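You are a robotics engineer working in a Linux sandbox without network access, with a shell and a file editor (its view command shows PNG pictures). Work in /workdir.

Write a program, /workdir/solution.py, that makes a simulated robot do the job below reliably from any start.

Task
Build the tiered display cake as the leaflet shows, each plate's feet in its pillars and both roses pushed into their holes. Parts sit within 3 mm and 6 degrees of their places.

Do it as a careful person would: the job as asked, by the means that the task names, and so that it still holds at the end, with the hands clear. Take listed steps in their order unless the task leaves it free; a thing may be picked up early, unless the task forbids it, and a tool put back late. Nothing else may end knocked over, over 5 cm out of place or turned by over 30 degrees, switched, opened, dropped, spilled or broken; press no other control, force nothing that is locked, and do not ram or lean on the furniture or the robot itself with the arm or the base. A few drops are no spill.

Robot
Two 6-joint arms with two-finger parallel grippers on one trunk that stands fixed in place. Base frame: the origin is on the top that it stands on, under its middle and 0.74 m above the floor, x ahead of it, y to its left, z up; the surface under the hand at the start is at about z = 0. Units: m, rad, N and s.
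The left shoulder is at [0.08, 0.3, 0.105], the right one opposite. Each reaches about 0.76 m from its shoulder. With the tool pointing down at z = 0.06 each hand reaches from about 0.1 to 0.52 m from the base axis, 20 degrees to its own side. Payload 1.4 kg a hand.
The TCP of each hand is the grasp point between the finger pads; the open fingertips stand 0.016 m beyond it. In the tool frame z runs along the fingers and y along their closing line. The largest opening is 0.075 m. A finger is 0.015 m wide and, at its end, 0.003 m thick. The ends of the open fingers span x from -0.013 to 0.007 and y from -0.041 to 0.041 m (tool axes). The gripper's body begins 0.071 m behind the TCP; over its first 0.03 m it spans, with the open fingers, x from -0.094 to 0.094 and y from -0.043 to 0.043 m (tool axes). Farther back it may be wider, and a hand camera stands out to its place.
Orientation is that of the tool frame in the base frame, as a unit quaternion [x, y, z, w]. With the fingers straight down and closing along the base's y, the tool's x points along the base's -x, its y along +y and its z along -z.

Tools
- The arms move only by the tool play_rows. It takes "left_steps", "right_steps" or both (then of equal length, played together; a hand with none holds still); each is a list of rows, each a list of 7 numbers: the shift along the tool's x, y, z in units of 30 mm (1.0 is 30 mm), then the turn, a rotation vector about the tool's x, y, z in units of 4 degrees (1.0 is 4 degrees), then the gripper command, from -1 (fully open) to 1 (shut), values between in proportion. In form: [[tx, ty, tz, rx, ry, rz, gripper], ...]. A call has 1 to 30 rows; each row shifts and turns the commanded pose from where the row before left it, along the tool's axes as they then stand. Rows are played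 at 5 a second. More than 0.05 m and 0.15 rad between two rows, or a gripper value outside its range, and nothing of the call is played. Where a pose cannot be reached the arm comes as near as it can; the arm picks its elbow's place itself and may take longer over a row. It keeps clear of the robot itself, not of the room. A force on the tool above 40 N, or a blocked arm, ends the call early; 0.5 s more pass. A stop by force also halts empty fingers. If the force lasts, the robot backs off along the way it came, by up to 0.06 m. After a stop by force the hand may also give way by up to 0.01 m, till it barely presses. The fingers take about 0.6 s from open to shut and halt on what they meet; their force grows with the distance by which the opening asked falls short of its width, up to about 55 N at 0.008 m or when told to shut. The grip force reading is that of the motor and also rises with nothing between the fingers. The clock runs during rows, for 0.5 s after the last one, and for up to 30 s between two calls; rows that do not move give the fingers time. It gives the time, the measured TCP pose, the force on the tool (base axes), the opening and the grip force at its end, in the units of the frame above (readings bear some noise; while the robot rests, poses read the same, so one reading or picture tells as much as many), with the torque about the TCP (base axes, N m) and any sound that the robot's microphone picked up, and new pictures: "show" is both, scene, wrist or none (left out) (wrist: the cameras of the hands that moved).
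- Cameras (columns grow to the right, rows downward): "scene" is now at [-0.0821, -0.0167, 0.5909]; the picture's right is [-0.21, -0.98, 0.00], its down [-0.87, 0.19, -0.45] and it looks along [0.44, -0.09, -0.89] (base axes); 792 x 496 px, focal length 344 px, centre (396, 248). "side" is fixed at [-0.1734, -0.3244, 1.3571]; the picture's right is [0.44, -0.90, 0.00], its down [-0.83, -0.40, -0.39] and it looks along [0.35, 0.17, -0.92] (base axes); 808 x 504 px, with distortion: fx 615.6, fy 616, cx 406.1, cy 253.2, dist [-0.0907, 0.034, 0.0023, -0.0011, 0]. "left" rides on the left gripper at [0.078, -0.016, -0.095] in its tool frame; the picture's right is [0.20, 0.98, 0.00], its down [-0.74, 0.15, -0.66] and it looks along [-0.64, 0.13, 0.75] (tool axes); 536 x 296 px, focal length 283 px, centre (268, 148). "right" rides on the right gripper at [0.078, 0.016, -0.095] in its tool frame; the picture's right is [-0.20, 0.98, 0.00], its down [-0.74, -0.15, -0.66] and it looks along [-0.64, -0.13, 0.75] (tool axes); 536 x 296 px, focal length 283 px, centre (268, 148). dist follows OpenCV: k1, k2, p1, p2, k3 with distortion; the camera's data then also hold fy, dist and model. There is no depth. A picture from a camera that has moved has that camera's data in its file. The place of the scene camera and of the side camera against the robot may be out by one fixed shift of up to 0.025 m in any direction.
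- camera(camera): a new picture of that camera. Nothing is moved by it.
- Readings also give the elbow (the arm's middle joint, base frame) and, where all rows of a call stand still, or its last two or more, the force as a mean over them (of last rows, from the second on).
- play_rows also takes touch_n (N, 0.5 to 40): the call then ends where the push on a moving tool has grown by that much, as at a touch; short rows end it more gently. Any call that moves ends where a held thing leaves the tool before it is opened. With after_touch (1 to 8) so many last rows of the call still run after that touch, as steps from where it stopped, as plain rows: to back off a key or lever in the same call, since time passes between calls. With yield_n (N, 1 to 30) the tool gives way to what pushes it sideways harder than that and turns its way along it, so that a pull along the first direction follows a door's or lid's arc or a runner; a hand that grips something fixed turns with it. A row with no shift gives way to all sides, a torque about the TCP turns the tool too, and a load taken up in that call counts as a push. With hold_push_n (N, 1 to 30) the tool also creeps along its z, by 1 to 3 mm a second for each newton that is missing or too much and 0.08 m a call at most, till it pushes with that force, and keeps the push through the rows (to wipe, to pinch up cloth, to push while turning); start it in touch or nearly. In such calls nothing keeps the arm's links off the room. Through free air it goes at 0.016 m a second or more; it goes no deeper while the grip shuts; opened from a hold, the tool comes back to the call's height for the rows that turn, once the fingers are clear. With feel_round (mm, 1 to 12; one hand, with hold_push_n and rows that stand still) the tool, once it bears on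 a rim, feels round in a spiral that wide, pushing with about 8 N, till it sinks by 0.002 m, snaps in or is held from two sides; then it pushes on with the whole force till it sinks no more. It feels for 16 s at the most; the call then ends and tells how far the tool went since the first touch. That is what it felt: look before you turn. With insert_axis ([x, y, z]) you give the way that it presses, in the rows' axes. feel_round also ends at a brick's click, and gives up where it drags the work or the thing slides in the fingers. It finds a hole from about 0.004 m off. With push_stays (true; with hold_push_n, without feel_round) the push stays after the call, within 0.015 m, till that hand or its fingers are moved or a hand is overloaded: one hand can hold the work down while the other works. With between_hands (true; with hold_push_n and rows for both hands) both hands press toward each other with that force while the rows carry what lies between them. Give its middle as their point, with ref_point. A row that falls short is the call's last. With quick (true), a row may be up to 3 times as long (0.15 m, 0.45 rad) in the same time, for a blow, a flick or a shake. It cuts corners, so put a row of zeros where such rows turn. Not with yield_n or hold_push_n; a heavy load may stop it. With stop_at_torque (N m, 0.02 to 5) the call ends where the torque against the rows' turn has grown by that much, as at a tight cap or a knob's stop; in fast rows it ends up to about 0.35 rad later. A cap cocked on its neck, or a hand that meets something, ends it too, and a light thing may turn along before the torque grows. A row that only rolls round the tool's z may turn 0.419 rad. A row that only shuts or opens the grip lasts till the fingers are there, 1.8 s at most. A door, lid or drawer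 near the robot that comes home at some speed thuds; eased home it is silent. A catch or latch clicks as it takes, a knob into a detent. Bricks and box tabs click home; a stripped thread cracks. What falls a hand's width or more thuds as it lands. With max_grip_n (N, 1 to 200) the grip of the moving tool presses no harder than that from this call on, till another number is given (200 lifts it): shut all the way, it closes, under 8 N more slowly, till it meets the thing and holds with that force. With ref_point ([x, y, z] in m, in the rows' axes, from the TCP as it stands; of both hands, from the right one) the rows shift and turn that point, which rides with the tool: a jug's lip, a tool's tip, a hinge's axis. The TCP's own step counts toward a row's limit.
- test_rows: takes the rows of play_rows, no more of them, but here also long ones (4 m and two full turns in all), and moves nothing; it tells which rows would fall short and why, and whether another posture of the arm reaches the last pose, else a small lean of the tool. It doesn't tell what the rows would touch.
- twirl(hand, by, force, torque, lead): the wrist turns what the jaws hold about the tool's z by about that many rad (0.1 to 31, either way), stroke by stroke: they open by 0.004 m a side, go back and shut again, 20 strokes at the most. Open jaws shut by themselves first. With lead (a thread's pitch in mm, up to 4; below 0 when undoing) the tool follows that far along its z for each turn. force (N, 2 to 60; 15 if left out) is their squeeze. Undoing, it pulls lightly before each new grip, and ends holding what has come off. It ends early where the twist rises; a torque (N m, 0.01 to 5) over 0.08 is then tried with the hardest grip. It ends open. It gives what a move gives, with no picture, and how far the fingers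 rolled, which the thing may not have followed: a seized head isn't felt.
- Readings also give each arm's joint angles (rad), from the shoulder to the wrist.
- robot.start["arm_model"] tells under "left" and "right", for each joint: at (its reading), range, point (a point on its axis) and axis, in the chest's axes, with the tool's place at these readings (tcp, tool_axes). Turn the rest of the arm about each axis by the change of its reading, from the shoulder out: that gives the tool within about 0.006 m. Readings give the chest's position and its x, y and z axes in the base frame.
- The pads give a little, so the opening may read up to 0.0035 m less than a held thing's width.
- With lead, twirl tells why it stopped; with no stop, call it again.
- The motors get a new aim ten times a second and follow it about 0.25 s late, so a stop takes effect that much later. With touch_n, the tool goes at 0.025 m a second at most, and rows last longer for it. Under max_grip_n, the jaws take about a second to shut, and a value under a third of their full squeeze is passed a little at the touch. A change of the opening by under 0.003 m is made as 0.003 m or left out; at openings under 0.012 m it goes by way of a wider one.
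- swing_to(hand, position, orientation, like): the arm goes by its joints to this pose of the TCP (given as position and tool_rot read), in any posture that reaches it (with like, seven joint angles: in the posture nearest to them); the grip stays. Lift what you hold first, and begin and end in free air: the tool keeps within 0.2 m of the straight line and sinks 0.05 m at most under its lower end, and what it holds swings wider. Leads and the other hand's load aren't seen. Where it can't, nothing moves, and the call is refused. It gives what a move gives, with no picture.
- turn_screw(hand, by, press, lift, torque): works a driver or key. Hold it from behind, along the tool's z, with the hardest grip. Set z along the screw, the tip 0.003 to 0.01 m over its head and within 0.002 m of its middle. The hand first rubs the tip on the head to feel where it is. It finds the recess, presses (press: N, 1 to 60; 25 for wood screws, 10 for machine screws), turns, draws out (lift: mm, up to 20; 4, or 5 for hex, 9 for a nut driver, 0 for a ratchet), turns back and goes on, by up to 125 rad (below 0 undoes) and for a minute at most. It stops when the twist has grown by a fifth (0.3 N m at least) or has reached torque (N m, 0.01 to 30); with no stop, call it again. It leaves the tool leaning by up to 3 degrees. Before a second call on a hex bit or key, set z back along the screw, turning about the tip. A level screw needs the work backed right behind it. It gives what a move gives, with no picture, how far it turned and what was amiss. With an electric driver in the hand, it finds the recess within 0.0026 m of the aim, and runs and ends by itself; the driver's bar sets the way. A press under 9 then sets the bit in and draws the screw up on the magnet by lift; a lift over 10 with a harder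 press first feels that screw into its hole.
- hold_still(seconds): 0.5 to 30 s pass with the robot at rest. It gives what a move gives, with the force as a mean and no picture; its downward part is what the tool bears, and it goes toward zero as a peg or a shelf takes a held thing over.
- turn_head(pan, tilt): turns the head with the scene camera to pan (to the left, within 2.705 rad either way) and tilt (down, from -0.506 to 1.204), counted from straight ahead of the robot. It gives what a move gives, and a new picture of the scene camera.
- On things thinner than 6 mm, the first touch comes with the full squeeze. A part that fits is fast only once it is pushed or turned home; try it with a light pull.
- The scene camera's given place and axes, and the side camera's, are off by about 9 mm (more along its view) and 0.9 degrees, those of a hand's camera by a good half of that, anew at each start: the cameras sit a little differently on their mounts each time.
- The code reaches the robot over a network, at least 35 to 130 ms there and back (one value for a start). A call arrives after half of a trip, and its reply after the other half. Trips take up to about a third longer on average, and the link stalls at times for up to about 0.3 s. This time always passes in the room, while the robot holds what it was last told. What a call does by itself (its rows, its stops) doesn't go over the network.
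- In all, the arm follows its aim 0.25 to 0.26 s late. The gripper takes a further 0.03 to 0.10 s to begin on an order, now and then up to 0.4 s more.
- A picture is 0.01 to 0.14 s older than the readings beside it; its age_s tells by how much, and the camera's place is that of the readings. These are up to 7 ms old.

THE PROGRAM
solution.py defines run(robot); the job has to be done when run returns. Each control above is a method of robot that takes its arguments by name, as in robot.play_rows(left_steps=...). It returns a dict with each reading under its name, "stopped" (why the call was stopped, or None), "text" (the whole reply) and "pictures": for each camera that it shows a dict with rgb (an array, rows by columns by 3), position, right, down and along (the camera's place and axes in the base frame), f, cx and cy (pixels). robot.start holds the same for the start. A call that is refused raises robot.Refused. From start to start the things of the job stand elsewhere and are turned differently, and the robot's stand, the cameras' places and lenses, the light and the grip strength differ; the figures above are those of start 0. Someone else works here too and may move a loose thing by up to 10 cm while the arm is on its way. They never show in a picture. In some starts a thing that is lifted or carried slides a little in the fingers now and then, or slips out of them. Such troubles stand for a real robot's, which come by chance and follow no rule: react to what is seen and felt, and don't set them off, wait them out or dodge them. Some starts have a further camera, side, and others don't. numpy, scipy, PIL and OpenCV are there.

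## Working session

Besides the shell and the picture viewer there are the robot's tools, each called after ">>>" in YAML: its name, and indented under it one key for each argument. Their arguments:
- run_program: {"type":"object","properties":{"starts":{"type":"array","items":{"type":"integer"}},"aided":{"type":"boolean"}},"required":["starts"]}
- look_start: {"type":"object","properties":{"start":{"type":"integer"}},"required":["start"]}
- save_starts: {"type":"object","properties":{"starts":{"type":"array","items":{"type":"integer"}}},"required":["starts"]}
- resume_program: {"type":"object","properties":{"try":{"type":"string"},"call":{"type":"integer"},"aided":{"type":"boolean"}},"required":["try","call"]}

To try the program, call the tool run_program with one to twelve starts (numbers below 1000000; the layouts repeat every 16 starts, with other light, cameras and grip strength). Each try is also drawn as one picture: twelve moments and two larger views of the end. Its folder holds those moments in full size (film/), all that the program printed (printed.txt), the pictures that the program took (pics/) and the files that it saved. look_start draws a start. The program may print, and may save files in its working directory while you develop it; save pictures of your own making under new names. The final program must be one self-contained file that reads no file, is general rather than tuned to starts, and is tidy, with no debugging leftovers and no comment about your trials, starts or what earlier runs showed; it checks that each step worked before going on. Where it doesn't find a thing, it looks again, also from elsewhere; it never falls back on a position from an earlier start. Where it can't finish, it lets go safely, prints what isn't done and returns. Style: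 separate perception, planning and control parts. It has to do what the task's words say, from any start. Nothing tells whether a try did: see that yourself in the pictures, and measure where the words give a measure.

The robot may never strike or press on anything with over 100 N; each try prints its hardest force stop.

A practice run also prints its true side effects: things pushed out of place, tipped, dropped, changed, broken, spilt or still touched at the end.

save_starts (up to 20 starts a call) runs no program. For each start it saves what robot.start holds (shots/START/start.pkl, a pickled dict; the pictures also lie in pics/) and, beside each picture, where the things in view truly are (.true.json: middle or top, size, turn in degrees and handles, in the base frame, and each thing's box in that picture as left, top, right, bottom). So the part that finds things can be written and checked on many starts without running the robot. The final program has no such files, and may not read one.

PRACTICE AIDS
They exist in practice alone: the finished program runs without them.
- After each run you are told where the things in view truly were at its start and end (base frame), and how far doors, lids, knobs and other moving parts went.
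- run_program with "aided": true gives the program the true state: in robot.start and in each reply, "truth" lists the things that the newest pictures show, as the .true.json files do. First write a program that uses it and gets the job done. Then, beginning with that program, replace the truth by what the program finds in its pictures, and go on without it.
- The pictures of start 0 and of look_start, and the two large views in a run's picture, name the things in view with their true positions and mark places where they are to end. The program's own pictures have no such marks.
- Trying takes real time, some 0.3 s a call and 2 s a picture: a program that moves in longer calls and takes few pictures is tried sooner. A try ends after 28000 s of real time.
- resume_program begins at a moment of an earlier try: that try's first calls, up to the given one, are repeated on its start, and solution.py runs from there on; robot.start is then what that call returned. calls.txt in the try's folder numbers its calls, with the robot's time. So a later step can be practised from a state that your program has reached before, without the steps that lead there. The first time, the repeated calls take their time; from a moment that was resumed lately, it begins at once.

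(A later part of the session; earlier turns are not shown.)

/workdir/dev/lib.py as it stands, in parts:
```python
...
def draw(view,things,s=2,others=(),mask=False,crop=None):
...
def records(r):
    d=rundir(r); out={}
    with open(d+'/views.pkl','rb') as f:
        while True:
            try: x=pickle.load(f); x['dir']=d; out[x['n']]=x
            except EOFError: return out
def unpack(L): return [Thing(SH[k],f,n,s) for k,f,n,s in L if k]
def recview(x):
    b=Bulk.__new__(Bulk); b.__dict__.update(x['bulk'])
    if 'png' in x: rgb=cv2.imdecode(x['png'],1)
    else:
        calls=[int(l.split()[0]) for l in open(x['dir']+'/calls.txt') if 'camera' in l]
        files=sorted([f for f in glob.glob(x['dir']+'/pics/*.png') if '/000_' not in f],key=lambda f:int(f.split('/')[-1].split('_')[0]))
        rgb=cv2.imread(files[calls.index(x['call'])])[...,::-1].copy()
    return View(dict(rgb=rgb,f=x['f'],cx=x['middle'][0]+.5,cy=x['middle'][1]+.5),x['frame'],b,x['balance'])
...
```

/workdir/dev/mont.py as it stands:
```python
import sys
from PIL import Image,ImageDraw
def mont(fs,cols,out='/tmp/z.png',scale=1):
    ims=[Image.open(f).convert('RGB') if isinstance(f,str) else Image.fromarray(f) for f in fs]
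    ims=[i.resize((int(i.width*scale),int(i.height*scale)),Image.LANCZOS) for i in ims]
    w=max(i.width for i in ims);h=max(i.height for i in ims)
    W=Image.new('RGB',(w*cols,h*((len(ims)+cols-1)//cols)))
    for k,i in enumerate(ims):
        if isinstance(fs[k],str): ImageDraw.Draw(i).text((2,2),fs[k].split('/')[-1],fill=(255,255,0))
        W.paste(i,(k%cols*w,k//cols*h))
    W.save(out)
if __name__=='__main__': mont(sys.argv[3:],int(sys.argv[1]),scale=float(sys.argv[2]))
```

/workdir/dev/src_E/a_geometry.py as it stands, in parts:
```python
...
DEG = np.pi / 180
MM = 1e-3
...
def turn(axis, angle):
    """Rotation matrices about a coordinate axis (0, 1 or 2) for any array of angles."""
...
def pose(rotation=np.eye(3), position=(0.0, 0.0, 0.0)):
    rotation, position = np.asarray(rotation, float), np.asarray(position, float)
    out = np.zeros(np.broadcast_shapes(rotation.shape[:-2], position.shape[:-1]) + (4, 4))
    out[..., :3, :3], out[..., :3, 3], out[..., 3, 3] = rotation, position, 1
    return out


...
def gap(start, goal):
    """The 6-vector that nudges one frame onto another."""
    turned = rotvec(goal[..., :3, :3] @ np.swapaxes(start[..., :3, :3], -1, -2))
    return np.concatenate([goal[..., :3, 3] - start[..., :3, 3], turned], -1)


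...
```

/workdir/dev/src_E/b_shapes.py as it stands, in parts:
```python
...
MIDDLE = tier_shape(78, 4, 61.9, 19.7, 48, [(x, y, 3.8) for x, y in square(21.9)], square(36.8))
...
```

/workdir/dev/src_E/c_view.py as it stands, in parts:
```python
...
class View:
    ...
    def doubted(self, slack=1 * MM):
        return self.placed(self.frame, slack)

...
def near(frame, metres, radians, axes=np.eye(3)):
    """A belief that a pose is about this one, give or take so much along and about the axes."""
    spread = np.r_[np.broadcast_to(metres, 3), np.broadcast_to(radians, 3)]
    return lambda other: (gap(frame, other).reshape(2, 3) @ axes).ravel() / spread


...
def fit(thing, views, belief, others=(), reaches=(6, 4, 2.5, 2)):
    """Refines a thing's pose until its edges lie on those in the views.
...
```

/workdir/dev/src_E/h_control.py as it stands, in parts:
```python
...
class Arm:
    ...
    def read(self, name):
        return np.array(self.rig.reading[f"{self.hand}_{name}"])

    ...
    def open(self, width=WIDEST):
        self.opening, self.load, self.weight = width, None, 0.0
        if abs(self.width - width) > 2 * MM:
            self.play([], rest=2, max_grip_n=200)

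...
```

>>> run_program:
  starts: [107,108,109,110,111,112,113,114,115,117]
  aided: true

```text
start 107: the program ran to its end; ended at 1269 s after 592 calls; force stops 0; side effects: none; picture: runs/060_start107/film.png
truly, at the start (base frame, m): middle cake tier middle [0.29, -0.3, 0.063], turned -90.0 degrees; top cake tier middle [0.455, -0.305, 0.06], turned -90.0 degrees; tall pillar middle [0.424, 0.193, 0.032], turned 142.0 degrees; short pillar middle [0.479, 0.415, 0.009], turned -136.0 degrees; tall pillar middle [0.396, 0.136, 0.032], turned 122.0 degrees; short pillar middle [0.164, 0.08, 0.009], turned -171.0 degrees; tall pillar middle [0.189, 0.405, 0.032], turned -1.0 degrees; short pillar middle [0.363, 0.448, 0.009], turned 176.0 degrees; tall pillar middle [0.234, 0.269, 0.032], turned 133.0 degrees; short pillar middle [0.39, 0.265, 0.009], turned 119.0 degrees; pink sugar rose middle [0.419, 0.328, 0.019], turned -34.0 degrees; red sugar rose middle [0.134, 0.002, 0.019], turned -139.0 degrees; leaflet middle [0.582, 0.143, 0.133], turned -82.0 degrees; bottom cake tier middle [0.31, -0.05, 0.032], turned -90.0 degrees
truly, at the end (base frame, m): middle cake tier middle [0.311, -0.049, 0.135], turned -90.0 degrees; top cake tier middle [0.31, -0.049, 0.22], turned -90.0 degrees; tall pillar middle [0.274, -0.087, 0.083], turned 142.0 degrees; short pillar middle [0.332, -0.027, 0.176], turned 12.0 degrees; tall pillar middle [0.347, -0.013, 0.083], turned 123.0 degrees; short pillar middle [0.289, -0.071, 0.176], turned 160.0 degrees; tall pillar middle [0.347, -0.086, 0.083], turned 168.0 degrees; short pillar middle [0.332, -0.071, 0.176], turned -21.0 degrees; tall pillar middle [0.274, -0.013, 0.083], turned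 -7.0 degrees; short pillar middle [0.289, -0.027, 0.176], turned 63.0 degrees; red sugar rose middle [0.31, -0.05, 0.25], turned -119.0 degrees; bottom cake tier middle [0.31, -0.05, 0.032], turned -90.0 degrees; leaflet middle [0.582, 0.143, 0.133], turned -82.0 degrees

start 108: the program ran to its end; ended at 3504 s after 1068 calls; force stops 0; side effects: none; picture: runs/060_start108/film.png
truly, at the start (base frame, m): middle cake tier middle [0.29, -0.4, 0.063], turned -90.0 degrees; top cake tier middle [0.455, -0.405, 0.06], turned -90.0 degrees; tall pillar middle [0.177, 0.099, 0.032], turned 41.0 degrees; short pillar middle [0.413, 0.035, 0.009], turned 2.0 degrees; tall pillar middle [0.433, 0.097, 0.032], turned 116.0 degrees; short pillar middle [0.399, 0.332, 0.009], turned 68.0 degrees; tall pillar middle [0.108, 0.193, 0.032], turned 130.0 degrees; short pillar middle [0.177, 0.289, 0.009], turned -144.0 degrees; tall pillar middle [0.425, 0.224, 0.032], turned -166.0 degrees; short pillar middle [0.248, 0.34, 0.009], turned -46.0 degrees; pink sugar rose middle [0.207, 0.074, 0.019], turned -172.0 degrees; red sugar rose middle [0.412, 0.169, 0.019], turned -172.0 degrees; bottom cake tier middle [0.31, -0.15, 0.032], turned -90.0 degrees; leaflet middle [0.594, 0.126, 0.133], turned -90.0 degrees
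truly, at the end (base frame, m): middle cake tier middle [0.311, -0.151, 0.135], turned -89.0 degrees; top cake tier middle [0.546, -0.376, 0.006], turned 116.0 degrees; tall pillar middle [0.347, -0.113, 0.083], turned 71.0 degrees; short pillar middle [0.289, -0.173, 0.176], turned 86.0 degrees; tall pillar middle [0.274, -0.187, 0.083], turned -173.0 degrees; short pillar middle [0.333, -0.129, 0.176], turned -19.0 degrees; tall pillar middle [0.347, -0.187, 0.083], turned 70.0 degrees; short pillar middle [0.333, -0.173, 0.176], turned 17.0 degrees; tall pillar middle [0.274, -0.113, 0.083], turned 114.0 degrees; short pillar middle [0.289, -0.129, 0.176], turned -25.0 degrees; pink sugar rose middle [0.309, -0.15, 0.07], turned -68.0 degrees; red sugar rose middle [0.412, 0.169, 0.019], turned -172.0 degrees; bottom cake tier middle [0.31, -0.15, 0.032], turned -90.0 degrees; leaflet middle [0.594, 0.126, 0.133], turned -90.0 degrees
middle tier: the held thing left the tool
top tier: it is not where it was
top tier: it is nowhere in sight
top tier: it is nowhere in sight
top tier: it is nowhere in sight
top tier: it is nowhere in sight
top tier: it is nowhere in sight
top tier: it is not where it was
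top tier: it is nowhere in sight
top tier: it is nowhere in sight
top tier: it is nowhere in sight
top tier: it is nowhere in sight
top tier: it is nowhere in sight
top tier: it is nowhere in sight
top tier: it is not where it was
top tier: it is not where it was
top tier: it is nowhere in sight
Giving up: the top tier could not be put in place. Not in place: top tier, red rose.

start 109: the program ran to its end; ended at 1374 s after 679 calls; force stops 0; side effects: none; picture: runs/060_start109/film.png
truly, at the start (base frame, m): middle cake tier middle [0.29, -0.4, 0.063], turned -90.0 degrees; top cake tier middle [0.455, -0.405, 0.06], turned -90.0 degrees; tall pillar middle [0.292, 0.308, 0.032], turned -88.0 degrees; short pillar middle [0.294, -0.025, 0.013], turned -137.0 degrees; tall pillar middle [0.405, 0.099, 0.032], turned -67.0 degrees; short pillar middle [0.178, 0.062, 0.009], turned 165.0 degrees; tall pillar middle [0.123, 0.162, 0.032], turned 77.0 degrees; short pillar middle [0.123, 0.094, 0.009], turned 19.0 degrees; tall pillar middle [0.116, -0.093, 0.032], turned -153.0 degrees; short pillar middle [0.153, -0.024, 0.009], turned 154.0 degrees; pink sugar rose middle [0.398, 0.187, 0.016], turned -116.0 degrees; red sugar rose middle [0.407, 0.335, 0.019], turned 42.0 degrees; bottom cake tier middle [0.31, -0.15, 0.032], turned -90.0 degrees; leaflet middle [0.568, 0.028, 0.133], turned -85.0 degrees
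truly, at the end (base frame, m): middle cake tier middle [0.31, -0.149, 0.135], turned -90.0 degrees; top cake tier middle [0.311, -0.15, 0.22], turned -90.0 degrees; tall pillar middle [0.273, -0.186, 0.083], turned 137.0 degrees; short pillar middle [0.289, -0.127, 0.176], turned -72.0 degrees; tall pillar middle [0.273, -0.113, 0.083], turned -48.0 degrees; short pillar middle [0.288, -0.171, 0.176], turned 151.0 degrees; tall pillar middle [0.347, -0.113, 0.083], turned 27.0 degrees; short pillar middle [0.332, -0.128, 0.176], turned -33.0 degrees; tall pillar middle [0.347, -0.187, 0.083], turned -92.0 degrees; short pillar middle [0.332, -0.171, 0.176], turned 130.0 degrees; pink sugar rose middle [0.31, -0.15, 0.07], turned 24.0 degrees; red sugar rose middle [0.311, -0.15, 0.25], turned -9.0 degrees; bottom cake tier middle [0.31, -0.15, 0.032], turned -90.0 degrees
short pillar: it is not where it was

start 110: the program ran to its end; ended at 1519 s after 741 calls; force stops 0; side effects: none; picture: runs/060_start110/film.png
truly, at the start (base frame, m): middle cake tier middle [0.29, -0.45, 0.063], turned -90.0 degrees; top cake tier middle [0.455, -0.455, 0.06], turned -90.0 degrees; tall pillar middle [0.406, 0.132, 0.032], turned 111.0 degrees; short pillar middle [0.392, 0.0, 0.009], turned 6.0 degrees; tall pillar middle [0.358, 0.305, 0.032], turned -71.0 degrees; short pillar middle [0.214, 0.304, 0.009], turned -42.0 degrees; tall pillar middle [0.422, 0.212, 0.032], turned 127.0 degrees; short pillar middle [0.084, -0.061, 0.009], turned -113.0 degrees; tall pillar middle [0.44, 0.05, 0.032], turned -46.0 degrees; short pillar middle [0.486, -0.156, 0.009], turned -104.0 degrees; pink sugar rose middle [0.197, 0.212, 0.019],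 turned -26.0 degrees; red sugar rose middle [0.482, -0.23, 0.019], turned 84.0 degrees; bottom cake tier middle [0.31, -0.2, 0.032], turned -90.0 degrees; leaflet middle [0.581, 0.108, 0.133], turned -86.0 degrees
truly, at the end (base frame, m): middle cake tier middle [0.311, -0.201, 0.135], turned 0.0 degrees; top cake tier middle [0.312, -0.201, 0.22], turned -90.0 degrees; tall pillar middle [0.274, -0.163, 0.083], turned 23.0 degrees; short pillar middle [0.289, -0.223, 0.176], turned 162.0 degrees; tall pillar middle [0.347, -0.237, 0.083], turned 168.0 degrees; short pillar middle [0.289, -0.179, 0.176], turned -115.0 degrees; tall pillar middle [0.347, -0.163, 0.083], turned 45.0 degrees; short pillar middle [0.333, -0.179, 0.176], turned -111.0 degrees; tall pillar middle [0.273, -0.237, 0.083], turned 44.0 degrees; short pillar middle [0.333, -0.223, 0.176], turned -169.0 degrees; pink sugar rose middle [0.31, -0.2, 0.07], turned 30.0 degrees; red sugar rose middle [0.311, -0.201, 0.25], turned 74.0 degrees; bottom cake tier middle [0.31, -0.2, 0.032], turned -90.0 degrees
middle tier: the held thing left the tool
middle tier: a straight move of the left arm leaves its reach

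start 111: the program ran to its end; ended at 1726 s after 776 calls; force stops 0; side effects: none; picture: runs/060_start111/film.png
truly, at the start (base frame, m): middle cake tier middle [0.29, -0.4, 0.063], turned -90.0 degrees; top cake tier middle [0.455, -0.405, 0.06], turned -90.0 degrees; tall pillar middle [0.205, 0.119, 0.011], turned 102.0 degrees; short pillar middle [0.38, 0.308, 0.009], turned -92.0 degrees; tall pillar middle [0.414, 0.123, 0.011], turned -85.0 degrees; short pillar middle [0.116, 0.059, 0.009], turned -57.0 degrees; tall pillar middle [0.424, 0.101, 0.032], turned 42.0 degrees; short pillar middle [0.391, 0.041, 0.009], turned 108.0 degrees; tall pillar middle [0.123, 0.142, 0.032], turned -78.0 degrees; short pillar middle [0.383, 0.2, 0.009], turned -46.0 degrees; pink sugar rose middle [0.416, 0.187, 0.013], turned 114.0 degrees; red sugar rose middle [0.41, 0.262, 0.019], turned -169.0 degrees; bottom cake tier middle [0.31, -0.15, 0.032], turned -90.0 degrees; leaflet middle [0.577, 0.167, 0.133], turned -83.0 degrees
truly, at the end (base frame, m): middle cake tier middle [0.31, -0.148, 0.135], turned -90.0 degrees; top cake tier middle [0.311, -0.152, 0.22], turned 54.0 degrees; tall pillar middle [0.273, -0.113, 0.083], turned -136.0 degrees; short pillar middle [0.288, -0.127, 0.176], turned -28.0 degrees; tall pillar middle [0.273, -0.186, 0.083], turned -157.0 degrees; short pillar middle [0.331, -0.127, 0.176], turned -11.0 degrees; tall pillar middle [0.347, -0.113, 0.083], turned 52.0 degrees; short pillar middle [0.331, -0.17, 0.176], turned 5.0 degrees; tall pillar middle [0.347, -0.186, 0.083], turned -29.0 degrees; short pillar middle [0.288, -0.17, 0.176], turned -131.0 degrees; pink sugar rose middle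 [0.31, -0.15, 0.07], turned -143.0 degrees; red sugar rose middle [0.311, -0.151, 0.25], turned 149.0 degrees; bottom cake tier middle [0.31, -0.15, 0.032], turned -90.0 degrees; leaflet middle [0.577, 0.167, 0.133], turned -83.0 degrees
middle tier: the held thing left the tool
top tier: it is not where it was

start 112: the program ran to its end; ended at 1523 s after 630 calls; force stops 0; side effects: none; picture: runs/060_start112/film.png
truly, at the start (base frame, m): middle cake tier middle [0.29, -0.4, 0.063], turned -90.0 degrees; top cake tier middle [0.455, -0.405, 0.06], turned -90.0 degrees; tall pillar middle [0.188, 0.064, 0.032], turned -111.0 degrees; short pillar middle [0.136, -0.097, 0.009], turned 26.0 degrees; tall pillar middle [0.113, 0.194, 0.032], turned 49.0 degrees; short pillar middle [0.217, 0.174, 0.009], turned 101.0 degrees; tall pillar middle [0.445, 0.234, 0.032], turned -107.0 degrees; short pillar middle [0.495, -0.13, 0.009], turned -177.0 degrees; tall pillar middle [0.214, 0.11, 0.032], turned 165.0 degrees; short pillar middle [0.412, 0.027, 0.009], turned 133.0 degrees; pink sugar rose middle [0.467, -0.037, 0.019], turned 66.0 degrees; red sugar rose middle [0.439, 0.167, 0.019], turned 26.0 degrees; bottom cake tier middle [0.31, -0.15, 0.032], turned -90.0 degrees; leaflet middle [0.606, 0.101, 0.133], turned -89.0 degrees
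truly, at the end (base frame, m): middle cake tier middle [0.311, -0.15, 0.135], turned 90.0 degrees; top cake tier middle [0.311, -0.149, 0.22], turned -90.0 degrees; tall pillar middle [0.347, -0.113, 0.083], turned -20.0 degrees; short pillar middle [0.289, -0.128, 0.176], turned -10.0 degrees; tall pillar middle [0.347, -0.187, 0.083], turned -41.0 degrees; short pillar middle [0.333, -0.128, 0.176], turned -11.0 degrees; tall pillar middle [0.274, -0.187, 0.083], turned 173.0 degrees; short pillar middle [0.333, -0.171, 0.176], turned 94.0 degrees; tall pillar middle [0.273, -0.114, 0.083], turned 145.0 degrees; short pillar middle [0.289, -0.172, 0.176], turned 65.0 degrees; pink sugar rose middle [0.311, -0.15, 0.07], turned 126.0 degrees; red sugar rose middle [0.31, -0.149, 0.25], turned 24.0 degrees; bottom cake tier middle [0.31, -0.15, 0.032], turned -90.0 degrees
middle tier: the held thing left the tool
middle tier: it is not where it was

start 113: the program ran to its end; ended at 1998 s after 846 calls; force stops 0; side effects: none; picture: runs/060_start113/film.png
truly, at the start (base frame, m): middle cake tier middle [0.29, -0.4, 0.063], turned -90.0 degrees; top cake tier middle [0.455, -0.405, 0.06], turned -90.0 degrees; tall pillar middle [0.156, -0.013, 0.032], turned -5.0 degrees; short pillar middle [0.309, 0.344, 0.009], turned 115.0 degrees; tall pillar middle [0.095, 0.071, 0.032], turned -99.0 degrees; short pillar middle [0.424, 0.037, 0.009], turned -128.0 degrees; tall pillar middle [0.198, 0.373, 0.032], turned -22.0 degrees; short pillar middle [0.489, -0.197, 0.009], turned -112.0 degrees; tall pillar middle [0.311, -0.006, 0.032], turned -81.0 degrees; short pillar middle [0.426, 0.209, 0.009], turned -115.0 degrees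; pink sugar rose middle [0.175, 0.071, 0.019], turned -126.0 degrees; red sugar rose middle [0.427, 0.104, 0.019], turned -140.0 degrees; bottom cake tier middle [0.31, -0.15, 0.032], turned -90.0 degrees; leaflet middle [0.607, 0.116, 0.133], turned -89.0 degrees
truly, at the end (base frame, m): middle cake tier middle [0.309, -0.15, 0.135], turned -90.0 degrees; top cake tier middle [0.309, -0.149, 0.22], turned -89.0 degrees; tall pillar middle [0.273, -0.186, 0.083], turned 46.0 degrees; short pillar middle [0.331, -0.171, 0.176], turned -18.0 degrees; tall pillar middle [0.346, -0.113, 0.083], turned -79.0 degrees; short pillar middle [0.287, -0.171, 0.176], turned 91.0 degrees; tall pillar middle [0.347, -0.187, 0.083], turned 178.0 degrees; short pillar middle [0.331, -0.128, 0.176], turned -159.0 degrees; tall pillar middle [0.273, -0.114, 0.083], turned -20.0 degrees; short pillar middle [0.286, -0.128, 0.176], turned 89.0 degrees; pink sugar rose middle [0.31, -0.15, 0.07], turned -156.0 degrees; red sugar rose middle [0.427, 0.104, 0.019], turned -140.0 degrees; bottom cake tier middle [0.31, -0.15, 0.032], turned -90.0 degrees
tall pillar: it is no longer where it was
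top tier: the held thing left the tool
top tier: the middle tier is not seen where it was
top tier: the middle tier is not seen where it was
top tier: the middle tier is not seen where it was
top tier: the middle tier is not seen where it was
top tier: the middle tier is not seen where it was
top tier: the middle tier is not seen where it was
top tier: the middle tier is not seen where it was
top tier: the middle tier is not seen where it was
top tier: the middle tier is not seen where it was
top tier: the middle tier is not seen where it was
top tier: the middle tier is not seen where it was
top tier: the middle tier is not seen where it was
top tier: the middle tier is not seen where it was
top tier: the middle tier is not seen where it was
top tier: the middle tier is not seen where it was
Giving up: the top tier could not be put in place. Not in place: top tier, red rose.

start 114: the program ran to its end; ended at 1541 s after 689 calls; force stops 0; side effects: none; picture: runs/060_start114/film.png
truly, at the start (base frame, m): middle cake tier middle [0.29, -0.4, 0.063], turned -90.0 degrees; top cake tier middle [0.455, -0.405, 0.06], turned -90.0 degrees; tall pillar middle [0.427, 0.274, 0.032], turned 166.0 degrees; short pillar middle [0.373, 0.348, 0.009], turned 136.0 degrees; tall pillar middle [0.205, 0.271, 0.032], turned -3.0 degrees; short pillar middle [0.216, 0.025, 0.009], turned 177.0 degrees; tall pillar middle [0.16, 0.255, 0.032], turned -165.0 degrees; short pillar middle [0.415, 0.007, 0.009], turned 106.0 degrees; tall pillar middle [0.134, 0.32, 0.032], turned 35.0 degrees; short pillar middle [0.162, 0.054, 0.009], turned -145.0 degrees; pink sugar rose middle [0.491, -0.228, 0.019], turned 61.0 degrees; red sugar rose middle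 [0.136, -0.089, 0.019], turned 153.0 degrees; bottom cake tier middle [0.31, -0.15, 0.032], turned -90.0 degrees; leaflet middle [0.604, 0.053, 0.133], turned -90.0 degrees
truly, at the end (base frame, m): middle cake tier middle [0.309, -0.149, 0.135], turned -90.0 degrees; top cake tier middle [0.31, -0.149, 0.22], turned -90.0 degrees; tall pillar middle [0.347, -0.186, 0.083], turned 87.0 degrees; short pillar middle [0.331, -0.171, 0.176], turned -32.0 degrees; tall pillar middle [0.346, -0.113, 0.083], turned -2.0 degrees; short pillar middle [0.287, -0.128, 0.176], turned 100.0 degrees; tall pillar middle [0.273, -0.186, 0.083], turned -167.0 degrees; short pillar middle [0.331, -0.127, 0.176], turned -10.0 degrees; tall pillar middle [0.273, -0.113, 0.083], turned 23.0 degrees; short pillar middle [0.287, -0.171, 0.176], turned 150.0 degrees; pink sugar rose middle [0.31, -0.15, 0.07], turned 131.0 degrees; red sugar rose middle [0.31, -0.149, 0.25], turned 92.0 degrees; bottom cake tier middle [0.31, -0.15, 0.032], turned -90.0 degrees
tall pillar: the left hand cannot get to it
top tier: the held thing left the tool

start 115: the program ran to its end; ended at 1665 s after 792 calls; force stops 0; side effects: none; picture: runs/060_start115/film.png
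truly, at the start (base frame, m): middle cake tier middle [0.29, -0.45, 0.063], turned -90.0 degrees; top cake tier middle [0.455, -0.455, 0.06], turned -90.0 degrees; tall pillar middle [0.125, -0.009, 0.032], turned -15.0 degrees; short pillar middle [0.358, 0.223, 0.009], turned -100.0 degrees; tall pillar middle [0.15, 0.091, 0.032], turned -163.0 degrees; short pillar middle [0.431, 0.229, 0.009], turned 91.0 degrees; tall pillar middle [0.237, 0.028, 0.032], turned 28.0 degrees; short pillar middle [0.395, 0.09, 0.009], turned 31.0 degrees; tall pillar middle [0.423, 0.16, 0.032], turned -102.0 degrees; short pillar middle [0.499, -0.285, 0.009], turned 81.0 degrees; pink sugar rose middle [0.435, 0.098, 0.019], turned -135.0 degrees; red sugar rose middle [0.201, 0.152, 0.019], turned 151.0 degrees; bottom cake tier middle [0.31, -0.2, 0.032], turned -90.0 degrees; leaflet middle [0.592, 0.063, 0.133], turned -86.0 degrees
truly, at the end (base frame, m): middle cake tier middle [0.31, -0.201, 0.135], turned -90.0 degrees; top cake tier middle [0.312, -0.201, 0.22], turned -90.0 degrees; tall pillar middle [0.347, -0.237, 0.083], turned -66.0 degrees; short pillar middle [0.289, -0.18, 0.176], turned 11.0 degrees; tall pillar middle [0.347, -0.164, 0.083], turned -145.0 degrees; short pillar middle [0.333, -0.179, 0.176], turned -12.0 degrees; tall pillar middle [0.273, -0.164, 0.083], turned 117.0 degrees; short pillar middle [0.333, -0.223, 0.176], turned -86.0 degrees; tall pillar middle [0.273, -0.237, 0.083], turned -72.0 degrees; short pillar middle [0.289, -0.223, 0.176], turned -162.0 degrees; pink sugar rose middle [0.31, -0.2, 0.07], turned -93.0 degrees; red sugar rose middle [0.311, -0.201, 0.25], turned 90.0 degrees; bottom cake tier middle [0.31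, -0.2, 0.032], turned -90.0 degrees
middle tier: the held thing left the tool
middle tier: the left arm's move ended early: stopped in row 4 (left hand): the held thing left the tool; the commanded pose is now the measured one

start 117: the program ran to its end; ended at 3380 s after 1206 calls; force stops 0; side effects: none; picture: runs/060_start117/film.png
truly, at the start (base frame, m): middle cake tier middle [0.29, -0.5, 0.063], turned -90.0 degrees; top cake tier middle [0.455, -0.505, 0.06], turned -90.0 degrees; tall pillar middle [0.197, 0.114, 0.032], turned -85.0 degrees; short pillar middle [0.139, -0.032, 0.009], turned -143.0 degrees; tall pillar middle [0.127, 0.128, 0.032], turned -76.0 degrees; short pillar middle [0.422, -0.072, 0.009], turned 96.0 degrees; tall pillar middle [0.194, -0.085, 0.032], turned 91.0 degrees; short pillar middle [0.413, 0.014, 0.009], turned -5.0 degrees; tall pillar middle [0.451, 0.115, 0.032], turned 84.0 degrees; short pillar middle [0.244, -0.021, 0.009], turned 9.0 degrees; pink sugar rose middle [0.203, 0.239, 0.019], turned -154.0 degrees; red sugar rose middle [0.472, -0.411, 0.019], turned 115.0 degrees; bottom cake tier middle [0.31, -0.25, 0.032], turned -90.0 degrees; leaflet middle [0.589, 0.042, 0.133], turned -92.0 degrees
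truly, at the end (base frame, m): middle cake tier middle [0.311, -0.25, 0.135], turned -90.0 degrees; top cake tier middle [0.311, -0.249, 0.22], turned -180.0 degrees; tall pillar middle [0.347, -0.213, 0.083], turned -43.0 degrees; short pillar middle [0.333, -0.272, 0.176], turned 130.0 degrees; tall pillar middle [0.347, -0.287, 0.083], turned -36.0 degrees; short pillar middle [0.333, -0.228, 0.176], turned 127.0 degrees; tall pillar middle [0.274, -0.286, 0.083], turned 141.0 degrees; short pillar middle [0.289, -0.272, 0.176], turned 50.0 degrees; tall pillar middle [0.274, -0.213, 0.083], turned -25.0 degrees; short pillar middle [0.29, -0.228, 0.176], turned -68.0 degrees; pink sugar rose middle [0.31, -0.25, 0.07], turned 165.0 degrees; red sugar rose middle [0.715, -0.55, 0.013], turned -46.0 degrees; bottom cake tier middle [0.31, -0.25, 0.032], turned -90.0 degrees
top tier: the held thing left the tool
red rose: it is nowhere in sight
red rose: it is nowhere in sight
red rose: it is nowhere in sight
red rose: it is nowhere in sight
red rose: it is nowhere in sight
red rose: it is nowhere in sight
red rose: it is nowhere in sight
red rose: it is nowhere in sight
red rose: it is nowhere in sight
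red rose: it is nowhere in sight
red rose: it is nowhere in sight
red rose: it is nowhere in sight
red rose: it is nowhere in sight
red rose: it is nowhere in sight
red rose: it is nowhere in sight
red rose: it is nowhere in sight
Giving up: the red rose could not be put in place. Not in place: red rose.
```

```bash
cd /workdir; cut -c1-230 runs/060_start113/log.txt | sed -n '/HACK dropped/,$p' | grep -v closing | head -44; echo; cut -c1-230 runs/060_start111/log.txt | sed -n '/checkpoint 10/,/checkpoint 11/p' | grep -v "closing\|anchor"
```

```text
c553 HACK dropped < [ 0.4153 -0.2444  0.2292] tilt 2.6 az 70 s 0.67> 
c553 anchoring right [ 0.5 -0.2  0.3  1.3  0.1 -0.7] 1.34 
c554 SETBACK the held thing left the tool  
c560 stock []  #151
c562 stock [<top tier [ 0.5811 -0.3937  0.0379] tilt 111.9 az 150 s 0.43> <red rose [0.4439 0.1072 0.0123] tilt 54.0 az 180 s 0.90>]  #152
c564 stock [<top tier [ 0.5991 -0.4014  0.0264] tilt 179.8 az -62 s 0.50>]  #153
c567 stock [<top tier [ 0.5987 -0.4014  0.0263] tilt 179.5 az -72 s 0.56>]  #154
c569 located <top tier [ 0.5987 -0.4014  0.0263] tilt 179.5 az -72 s 0.56> <top tier [ 0.5983 -0.4013  0.0255] tilt 179.5 az -16 s 0.51> TRUE top cake tier [0.596, -0.404, 0.025] tilt 180 yaw 134.0  #155 #156
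c569 pick right 5.87 0.026 [ 0.7926  0.6016 -0.0998] [ 0.     -0.9945  0.1045  0.0512  0.002  -0.0002] 
c573 hover <top tier [ 0.5983 -0.4014  0.0256] tilt 179.5 az -10 s 0.49> 0.431 TRUE top cake tier [0.596, -0.404, 0.025] tilt 180 yaw 134.0  #157
c582 gripped 0.0032 
c585 onward right 1 False [0.9903 0.1389 0.0002] [ 0.3045 -0.0989  0.204 ] 
c594 anchor 0.471 [-1.6101  0.3562 -0.4506 -0.2642 -0.08    0.    ] 
c594 anchor 0.381 [-1.1341  0.9339 -0.925   0.0154  0.0403  0.    ] 
c594 held <top tier [ 0.3179 -0.1513  0.2542] tilt 0.7 az 7 s 0.50> [ 5.6087 -2.8451  0.6743  0.1054  0.591   2.917 ] TRUE top cake tier [0.315, -0.152, 0.254] tilt 0 yaw -86.0 [0.66 0.34]  #158 #159
c594 onward right 1 False [0.996  0.0884 0.0101] [ 0.3016 -0.0955  0.2031] 
c601 anchor 0.46 [-2.0536  0.3563  0.2761 -0.2037 -0.0225  0.    ] 
c601 anchor 0.372 [-0.9293  0.8802 -0.0921  0.0443  0.3492  0.0007] 
c601 held <top tier [ 0.3122 -0.1489  0.2548] tilt 0.6 az -168 s 0.52> [ 0.49   -0.5645 -0.2255 -0.1229 -0.2206  0.7539] TRUE top cake tier [0.309, -0.149, 0.255] tilt 1 yaw -89.0 [0.63 0.39]  #160 #161
c605 anchor 0.354 [-0.9876  0.7276 -0.0347  0.0469  0.3737  0.001 ] 
c605 SETBACK the middle tier is not seen where it was  
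c609 follow < [ 0.3118 -0.1491  0.032 ] tilt 0.0 az 0 s 0.85> < [ 0.3123 -0.149   0.0317] tilt 0.0 az 129 s 0.34> [0.4566 0.1083 0.     0.     0.     0.    ]  #162
c609 onward right 1 False [0.9971 0.0752 0.0065] [ 0.3019 -0.0948  0.2035] 
c619 anchor 0.807 [-1.9671  0.6112  0.3991 -0.1689 -0.1642  0.    ] 
c619 anchor 0.385 [-0.8985  0.88   -0.3802  0.1103  0.108   0.0001] 
c619 held <top tier [ 0.3121 -0.1468  0.2529] tilt 0.7 az 60 s 0.54> [ 0.1776  0.5507  0.1704  0.0719  0.098  -0.7033] TRUE top cake tier [0.309, -0.147, 0.253] tilt 0 yaw -89.0 [0.66 0.43]  #163 #164
c625 anchor 0.374 [-0.8545  0.8296 -0.3329  0.152   0.1729  0.0001] 
c625 SETBACK the middle tier is not seen where it was  
c630 follow < [ 0.3374 -0.1625  0.032 ] tilt 0.0 az 79 s 0.49> < [ 0.3334 -0.1663  0.0322] tilt 0.0 az -54 s 0.02> [ 21.5577 -17.2046   0.       0.       0.      21.0015]  #165
c630 onward right 1 False [0.9961 0.0874 0.0082] [ 0.301  -0.0955  0.2032] 
c632 anchoring right [-0.  -1.   0.1  1.5  0.2  0.5] 0.74 
c638 anchor 0.517 [-1.4696  0.8559 -0.0744 -0.2439 -0.0634  0.    ] 
c638 anchor 0.398 [-1.2775  1.3489 -0.3521  0.1518  0.3938  0.0003] 
c638 held <top tier [ 0.3114 -0.1502  0.2533] tilt 0.3 az -120 s 0.52> [-0.332  -1.3073 -0.7974  0.1185  0.0115  0.4073] TRUE top cake tier [0.308, -0.15, 0.254] tilt 1 yaw -89.0 [0.64 0.38]  #166 #167
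c643 anchor 0.388 [-1.2951  1.3559 -0.3269  0.1559  0.3578  0.0001] 
c643 SETBACK the middle tier is not seen where it was  
c648 follow < [ 0.3118 -0.1491  0.032 ] tilt 0.0 az 0 s 0.85> < [ 0.3122 -0.1492  0.0326] tilt 0.1 az -46 s 0.23> [ 0.3287 -0.1322  0.      0.      0.      4.5003]  #168
c648 onward right 1 False [0.9967 0.0803 0.0083] [ 0.3017 -0.0941  0.2039] 
c653 anchor 0.475 [-1.7015  0.1389  0.0676 -0.2571  0.0572  0.    ] 
c653 anchor 0.37 [-0.8838  1.5352 -0.3617  0.0313  0.0865 -0.    ] 
c653 held <top tier [ 0.3105 -0.148   0.2544] tilt 0.2 az 165 s 0.50> [-0.3411  0.7596  0.368  -0.1208 -0.1953  0.5401] TRUE top cake tier [0.308, -0.148, 0.255] tilt 0 yaw -89.0 [0.63 0.37]  #169 #170
c656 anchor 0.366 [-0.8426  1.514  -0.4049 -0.0044  0.1065  0.    ] 
c656 SETBACK the middle tier is not seen where it was  
c661 follow < [ 0.3118 -0.1491  0.032 ] tilt 0.0 az 0 s 0.85> < [ 0.3125 -0.1487  0.0321] tilt 0.1 az -45 s 0.22> [0.649  0.37   0.     0.     0.     3.0002]  #171

c609 checkpoint 10 top tier 
c611 tier located < [ 0.4324 -0.4183  0.0595] tilt 0.0 az 59 s 0.08> TRUE top cake tier [0.472, -0.473, 0.042] tilt 30 yaw -30.0  #175
c614 tier located < [ 0.4592 -0.4357  0.0596] tilt 0.0 az 153 s 0.12> TRUE top cake tier [0.472, -0.473, 0.042] tilt 30 yaw -30.0  #176
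c616 tier located < [ 0.4345 -0.4128  0.0595] tilt 0.0 az -15 s 0.08> TRUE top cake tier [0.472, -0.473, 0.042] tilt 30 yaw -30.0  #177
c616 SETBACK it is not where it was  
c620 stock [<top tier [ 0.4694 -0.4715  0.0424] tilt 28.7 az -80 s 0.68> <red rose [0.4241 0.2693 0.0123] tilt 54.3 az 180 s 0.93> <short pillar [0.3625 0.1496 0.0088] tilt 90.0 az 122 s 0.43>]  #178
c622 stock [<top tier [ 0.4678 -0.4707  0.043 ] tilt 29.6 az -79 s 0.69>]  #179
c624 located <top tier [ 0.4678 -0.4707  0.043 ] tilt 29.6 az -79 s 0.69> <top tier [ 0.468  -0.4714  0.0429] tilt 29.5 az -79 s 0.69> TRUE top cake tier [0.472, -0.473, 0.042] tilt 30 yaw -30.0  #180 #181
c624 pick right 1.09 0.026 [ 0.169  -0.8535 -0.4929] [ 0.     -1.      0.      0.051   0.002   0.0137] 
c629 hover <top tier [ 0.468  -0.4714  0.0429] tilt 29.5 az -79 s 0.69> 0 TRUE top cake tier [0.472, -0.473, 0.042] tilt 30 yaw -30.0  #182
c635 gripped 0.0032 
c638 onward right 1.08 False [ 0.9408  0.3388 -0.    ] [ 0.2795 -0.104   0.204 ] 
c647 held <top tier [ 0.3095 -0.1481  0.2551] tilt 0.5 az -10 s 0.50> [ 0.1833 -1.3876  1.3092  0.1413  0.4529 -2.259 ] TRUE top cake tier [0.311, -0.149, 0.255] tilt 0 yaw 65.0 [0.74 0.33]  #183 #184
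c655 held <top tier [ 0.3092 -0.1469  0.2301] tilt 0.5 az -147 s 0.41> [ 0.3943  0.8678 -0.7684  0.0209 -0.3774  5.6061] TRUE top cake tier [0.31, -0.148, 0.23] tilt 0 yaw 67.0 [0.41]  #185
c655 aimed 1.19 5.63 
c659 held <top tier [ 0.3088 -0.1477  0.232 ] tilt 0.5 az -88 s 0.41> [ 0.1675 -0.0261 -0.0524  0.1082 -0.0502  3.4347] TRUE top cake tier [0.309, -0.149, 0.232] tilt 1 yaw 62.0 [0.41]  #186
c659 aimed 0.361 3.49 
c661 held <top tier [ 0.3094 -0.1474  0.2288] tilt 0.5 az 71 s 0.42> [ 0.3429 -0.0833 -0.1211  0.0281  0.3165  3.4531] TRUE top cake tier [0.31, -0.149, 0.229] tilt 1 yaw 59.0 [0.42]  #187
c661 aimed 0.667 3.77 
c662 lowered 0.00198 [-0.127  -0.0902 -2.0333 -0.0759  0.0431  0.3889] 
c663 pressed 2 -2.1e-05 [-0.0385 -0.1461  0.1618  0.385  -0.4948  0.1654] 
c668 check <top tier [ 0.3103 -0.1468  0.2187] tilt 0.8 az -163 s 0.44> [ 2.1751 -0.8331  0.8155] TRUE top cake tier [0.309, -0.149, 0.22] tilt 0 yaw 54.0 [0.44]  #188
c668 checkpoint 11 red rose 
```

```bash
cd /workdir; cat > /tmp/t4.py <<'E'
exec(open('/workdir/dev/lib.py').read())
ims=[]
R=records('060_start113')
for n in (160,161,164,170):
    x=R[n]; v=recview(x); O=unpack(x['others']); m=[o for o in O if o.shape is MIDDLE][0]; ims.append(draw(v,[m],2,O+unpack(x['things']),crop=250))
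R=records('060_start111')
for n in (183,184,185,188):
    x=R[n]; v=recview(x); ims.append(draw(v,unpack(x['things']),2,unpack(x['others']),crop=250))
mont(ims,4)
E
python3 /tmp/t4.py; grep -h "anchor 0" runs/05[2-3]_*/log.txt runs/060*/log.txt runs/04*/log.txt | awk '{print int($3*20)/20}' | sort -n | uniq -c
```

```text
    210 0
      8 0.05
     11 0.1
     13 0.15
     12 0.2
     23 0.25
     52 0.3
     78 0.35
     75 0.4
    121 0.45
    104 0.5
    197 0.55
    422 0.6
    723 0.65
    798 0.7
    774 0.75
    714 0.8
    411 0.85
    222 0.9
     53 0.95
```

View /tmp/z.png

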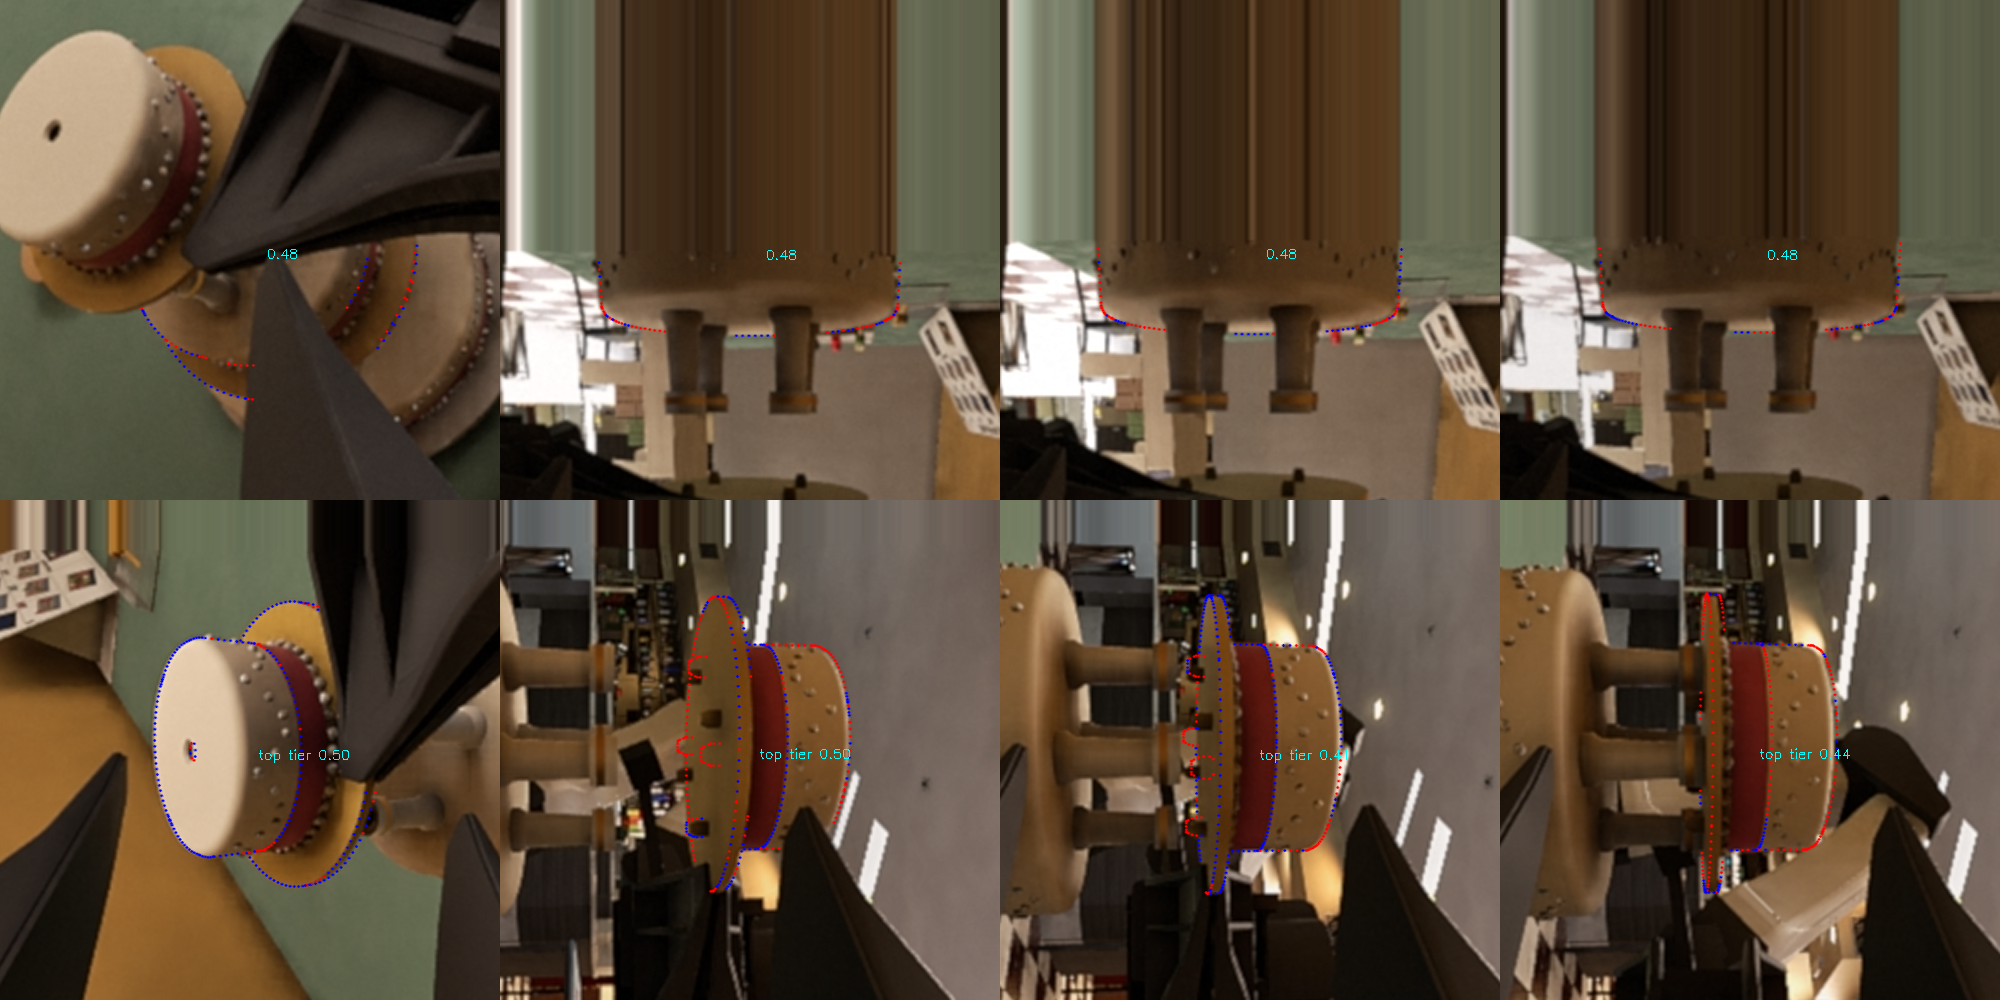

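```bash
cd /workdir; sed -n 1,60p src/b_shapes.py | grep -n "feet" ; grep -n "feet" src/b_shapes.py; cat > /tmp/t5.py <<'E'
exec(open('/workdir/dev/lib.py').read())
import os,itertools
D=[d for d in sorted(glob.glob('/workdir/runs/0[4-6]*')) if os.path.exists(d+'/views.pkl')][::-1][int(sys.argv[1])::2]
out=[]
for d in D:
    try: R=records(d.split('/')[-1])
    except Exception as e: continue
    H=[x for x in R.values() if x['tag']=='held' and x['things'] and x['things'][0][0]=='TOP']
    for k,g in itertools.groupby(H,key=lambda x:x['things'][0][1].tobytes()):
        g=list(g); out.append((d.split('/')[-1],g))
pickle.dump(out,open('/tmp/top%s.pkl'%sys.argv[1],'wb')); print(len(out))
E
python3 /tmp/t5.py 0 & python3 /tmp/t5.py 1; wait
cat > /tmp/t6.py <<'E'
exec(open('/workdir/dev/lib.py').read())
for r,g in pickle.load(open('/tmp/top%s.pkl'%sys.argv[1],'rb')):
    t0=time.time(); V=[recview(x).doubted(.3*MM) for x in g]; O=unpack(g[0]['others']); tier=unpack(g[0]['things'])[0]
    F=[fit(replace(tier,frame=f),V,near(f,.2*MM,DEG*np.array([.1,.1,3])),O,(3,2)) for f in tier.frame@pose(turn(2,np.arange(0,90,6)*DEG))]
    sp=np.array([(gap(tier.frame,f.frame)[5]/DEG+45)%90-45 for f in F]); S=np.array([f.support for f in F]); far=abs(sp)>7
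    T=[t['yaw'] for t in g[-1]['truth'] or [] if t['name'][:3]=='top']; y=np.degrees(np.arctan2(tier.frame[1,0],tier.frame[0,0]))
    print(r,g[0]['n'],len(g),'gain %.1f at %.0f'%(S[far].max()-S[~far].max(),sp[far][S[far].argmax()]),'true',[round((t-y+45)%90-45) for t in T],'%.1fs'%(time.time()-t0),flush=True)
E
(timeout 500 python3 /tmp/t6.py 0 > /tmp/o1 2>&1 &  timeout 500 python3 /tmp/t6.py 1 > /tmp/o2 2>&1; wait); cat /tmp/o1 /tmp/o2 | wc -l; cat /tmp/o1 /tmp/o2 | sort -k5 -g -r | head -30;  cat /tmp/o1 /tmp/o2 | awk '{print int($5/3)*3}' | sort -n | uniq -c
```

```text
49:    """A solid of revolution, with holes let into its top and feet set under it.
55:    def __init__(self, profile, holes=(), feet=()):
60:        self.feet = np.array([(x * MM, y * MM, 0.0) for x, y in feet]).reshape(-1, 3)
49:    """A solid of revolution, with holes let into its top and feet set under it.
55:    def __init__(self, profile, holes=(), feet=()):
60:        self.feet = np.array([(x * MM, y * MM, 0.0) for x, y in feet]).reshape(-1, 3)
65:        turned += [(at, [(0, -7, DARK), (2.3, -7, DARK), (3.7, -4, DARK), (3.7, 0, DARK)]) for at in self.feet]
125:        layers = [(ring(self.radius - 2 * MM, 2 * MM, angles), 2.5 * MM), (self.feet - 3 * MM * UP, 4 * MM),
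149:def tier_shape(plate, thick, cake, ribbon, height, holes, feet=()):
150:    face, edge = (GOLD, RIM) if feet else (MARBLE, MARBLE)
154:                   (0, height, CREAM)], holes, feet)
92
78
170
060_start111 183 2 gain 21.8 at -23 true [-23] 0.3s
060_start111 186 1 gain 15.8 at -31 true [-31] 0.2s
060_start111 185 1 gain 15.7 at -29 true [-28] 0.2s
060_start111 187 1 gain 11.6 at -34 true [-34] 0.2s
060_start114 172 2 gain -0.5 at -11 true [2] 0.3s
059_start102 17 2 gain -1.7 at 11 true [-1] 0.3s
056_start99 38 2 gain -3.1 at 12 true [-1] 0.3s
060_start114 174 1 gain -4.2 at 17 true [0] 0.2s
060_start114 170 2 gain -4.6 at -7 true [1] 0.3s
060_start117 170 1 gain -4.7 at 14 true [0] 0.2s
060_start113 174 1 gain -4.7 at 32 true [-1] 0.2s
060_start117 171 1 gain -4.8 at -11 true [1] 0.2s
059_start102 15 2 gain -5.2 at 42 true [-2] 0.3s
052_start96 149 1 gain -5.4 at -35 true [0] 0.2s
052_start98 162 1 gain -5.6 at -34 true [0] 0.2s
055_start104 53 1 gain -5.9 at -11 true [1] 0.2s
040_start54 154 1 gain -6.2 at -35 true [] 0.2s
044_start70 153 1 gain -6.6 at -33 true [] 0.2s
056_start100 40 1 gain -7.3 at -11 true [1] 0.2s
056_start99 47 2 gain -7.4 at -11 true [0] 0.3s
044_start67 159 1 gain -7.4 at -32 true [] 0.2s
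040_start48 151 1 gain -7.4 at -35 true [] 0.2s
060_start117 166 2 gain -7.5 at 8 true [-2] 0.3s
053_start102 183 1 gain -7.5 at -33 true [0] 0.2s
042_start48 17 2 gain -7.6 at -18 true [-1] 0.3s
060_start113 158 2 gain -7.7 at 13 true [1] 0.3s
059_start102 9 2 gain -7.7 at 13 true [2] 0.3s
040_start52 143 1 gain -8.0 at -32 true [] 0.1s
060_start117 168 2 gain -8.5 at -12 true [-1] 0.3s
040_start55 159 1 gain -8.5 at -8 true [] 0.2s
      1 -27
      6 -24
      9 -21
     23 -18
     41 -15
     36 -12
     20 -9
     18 -6
     10 -3
      2 0
      1 9
      2 15
      1 21
```

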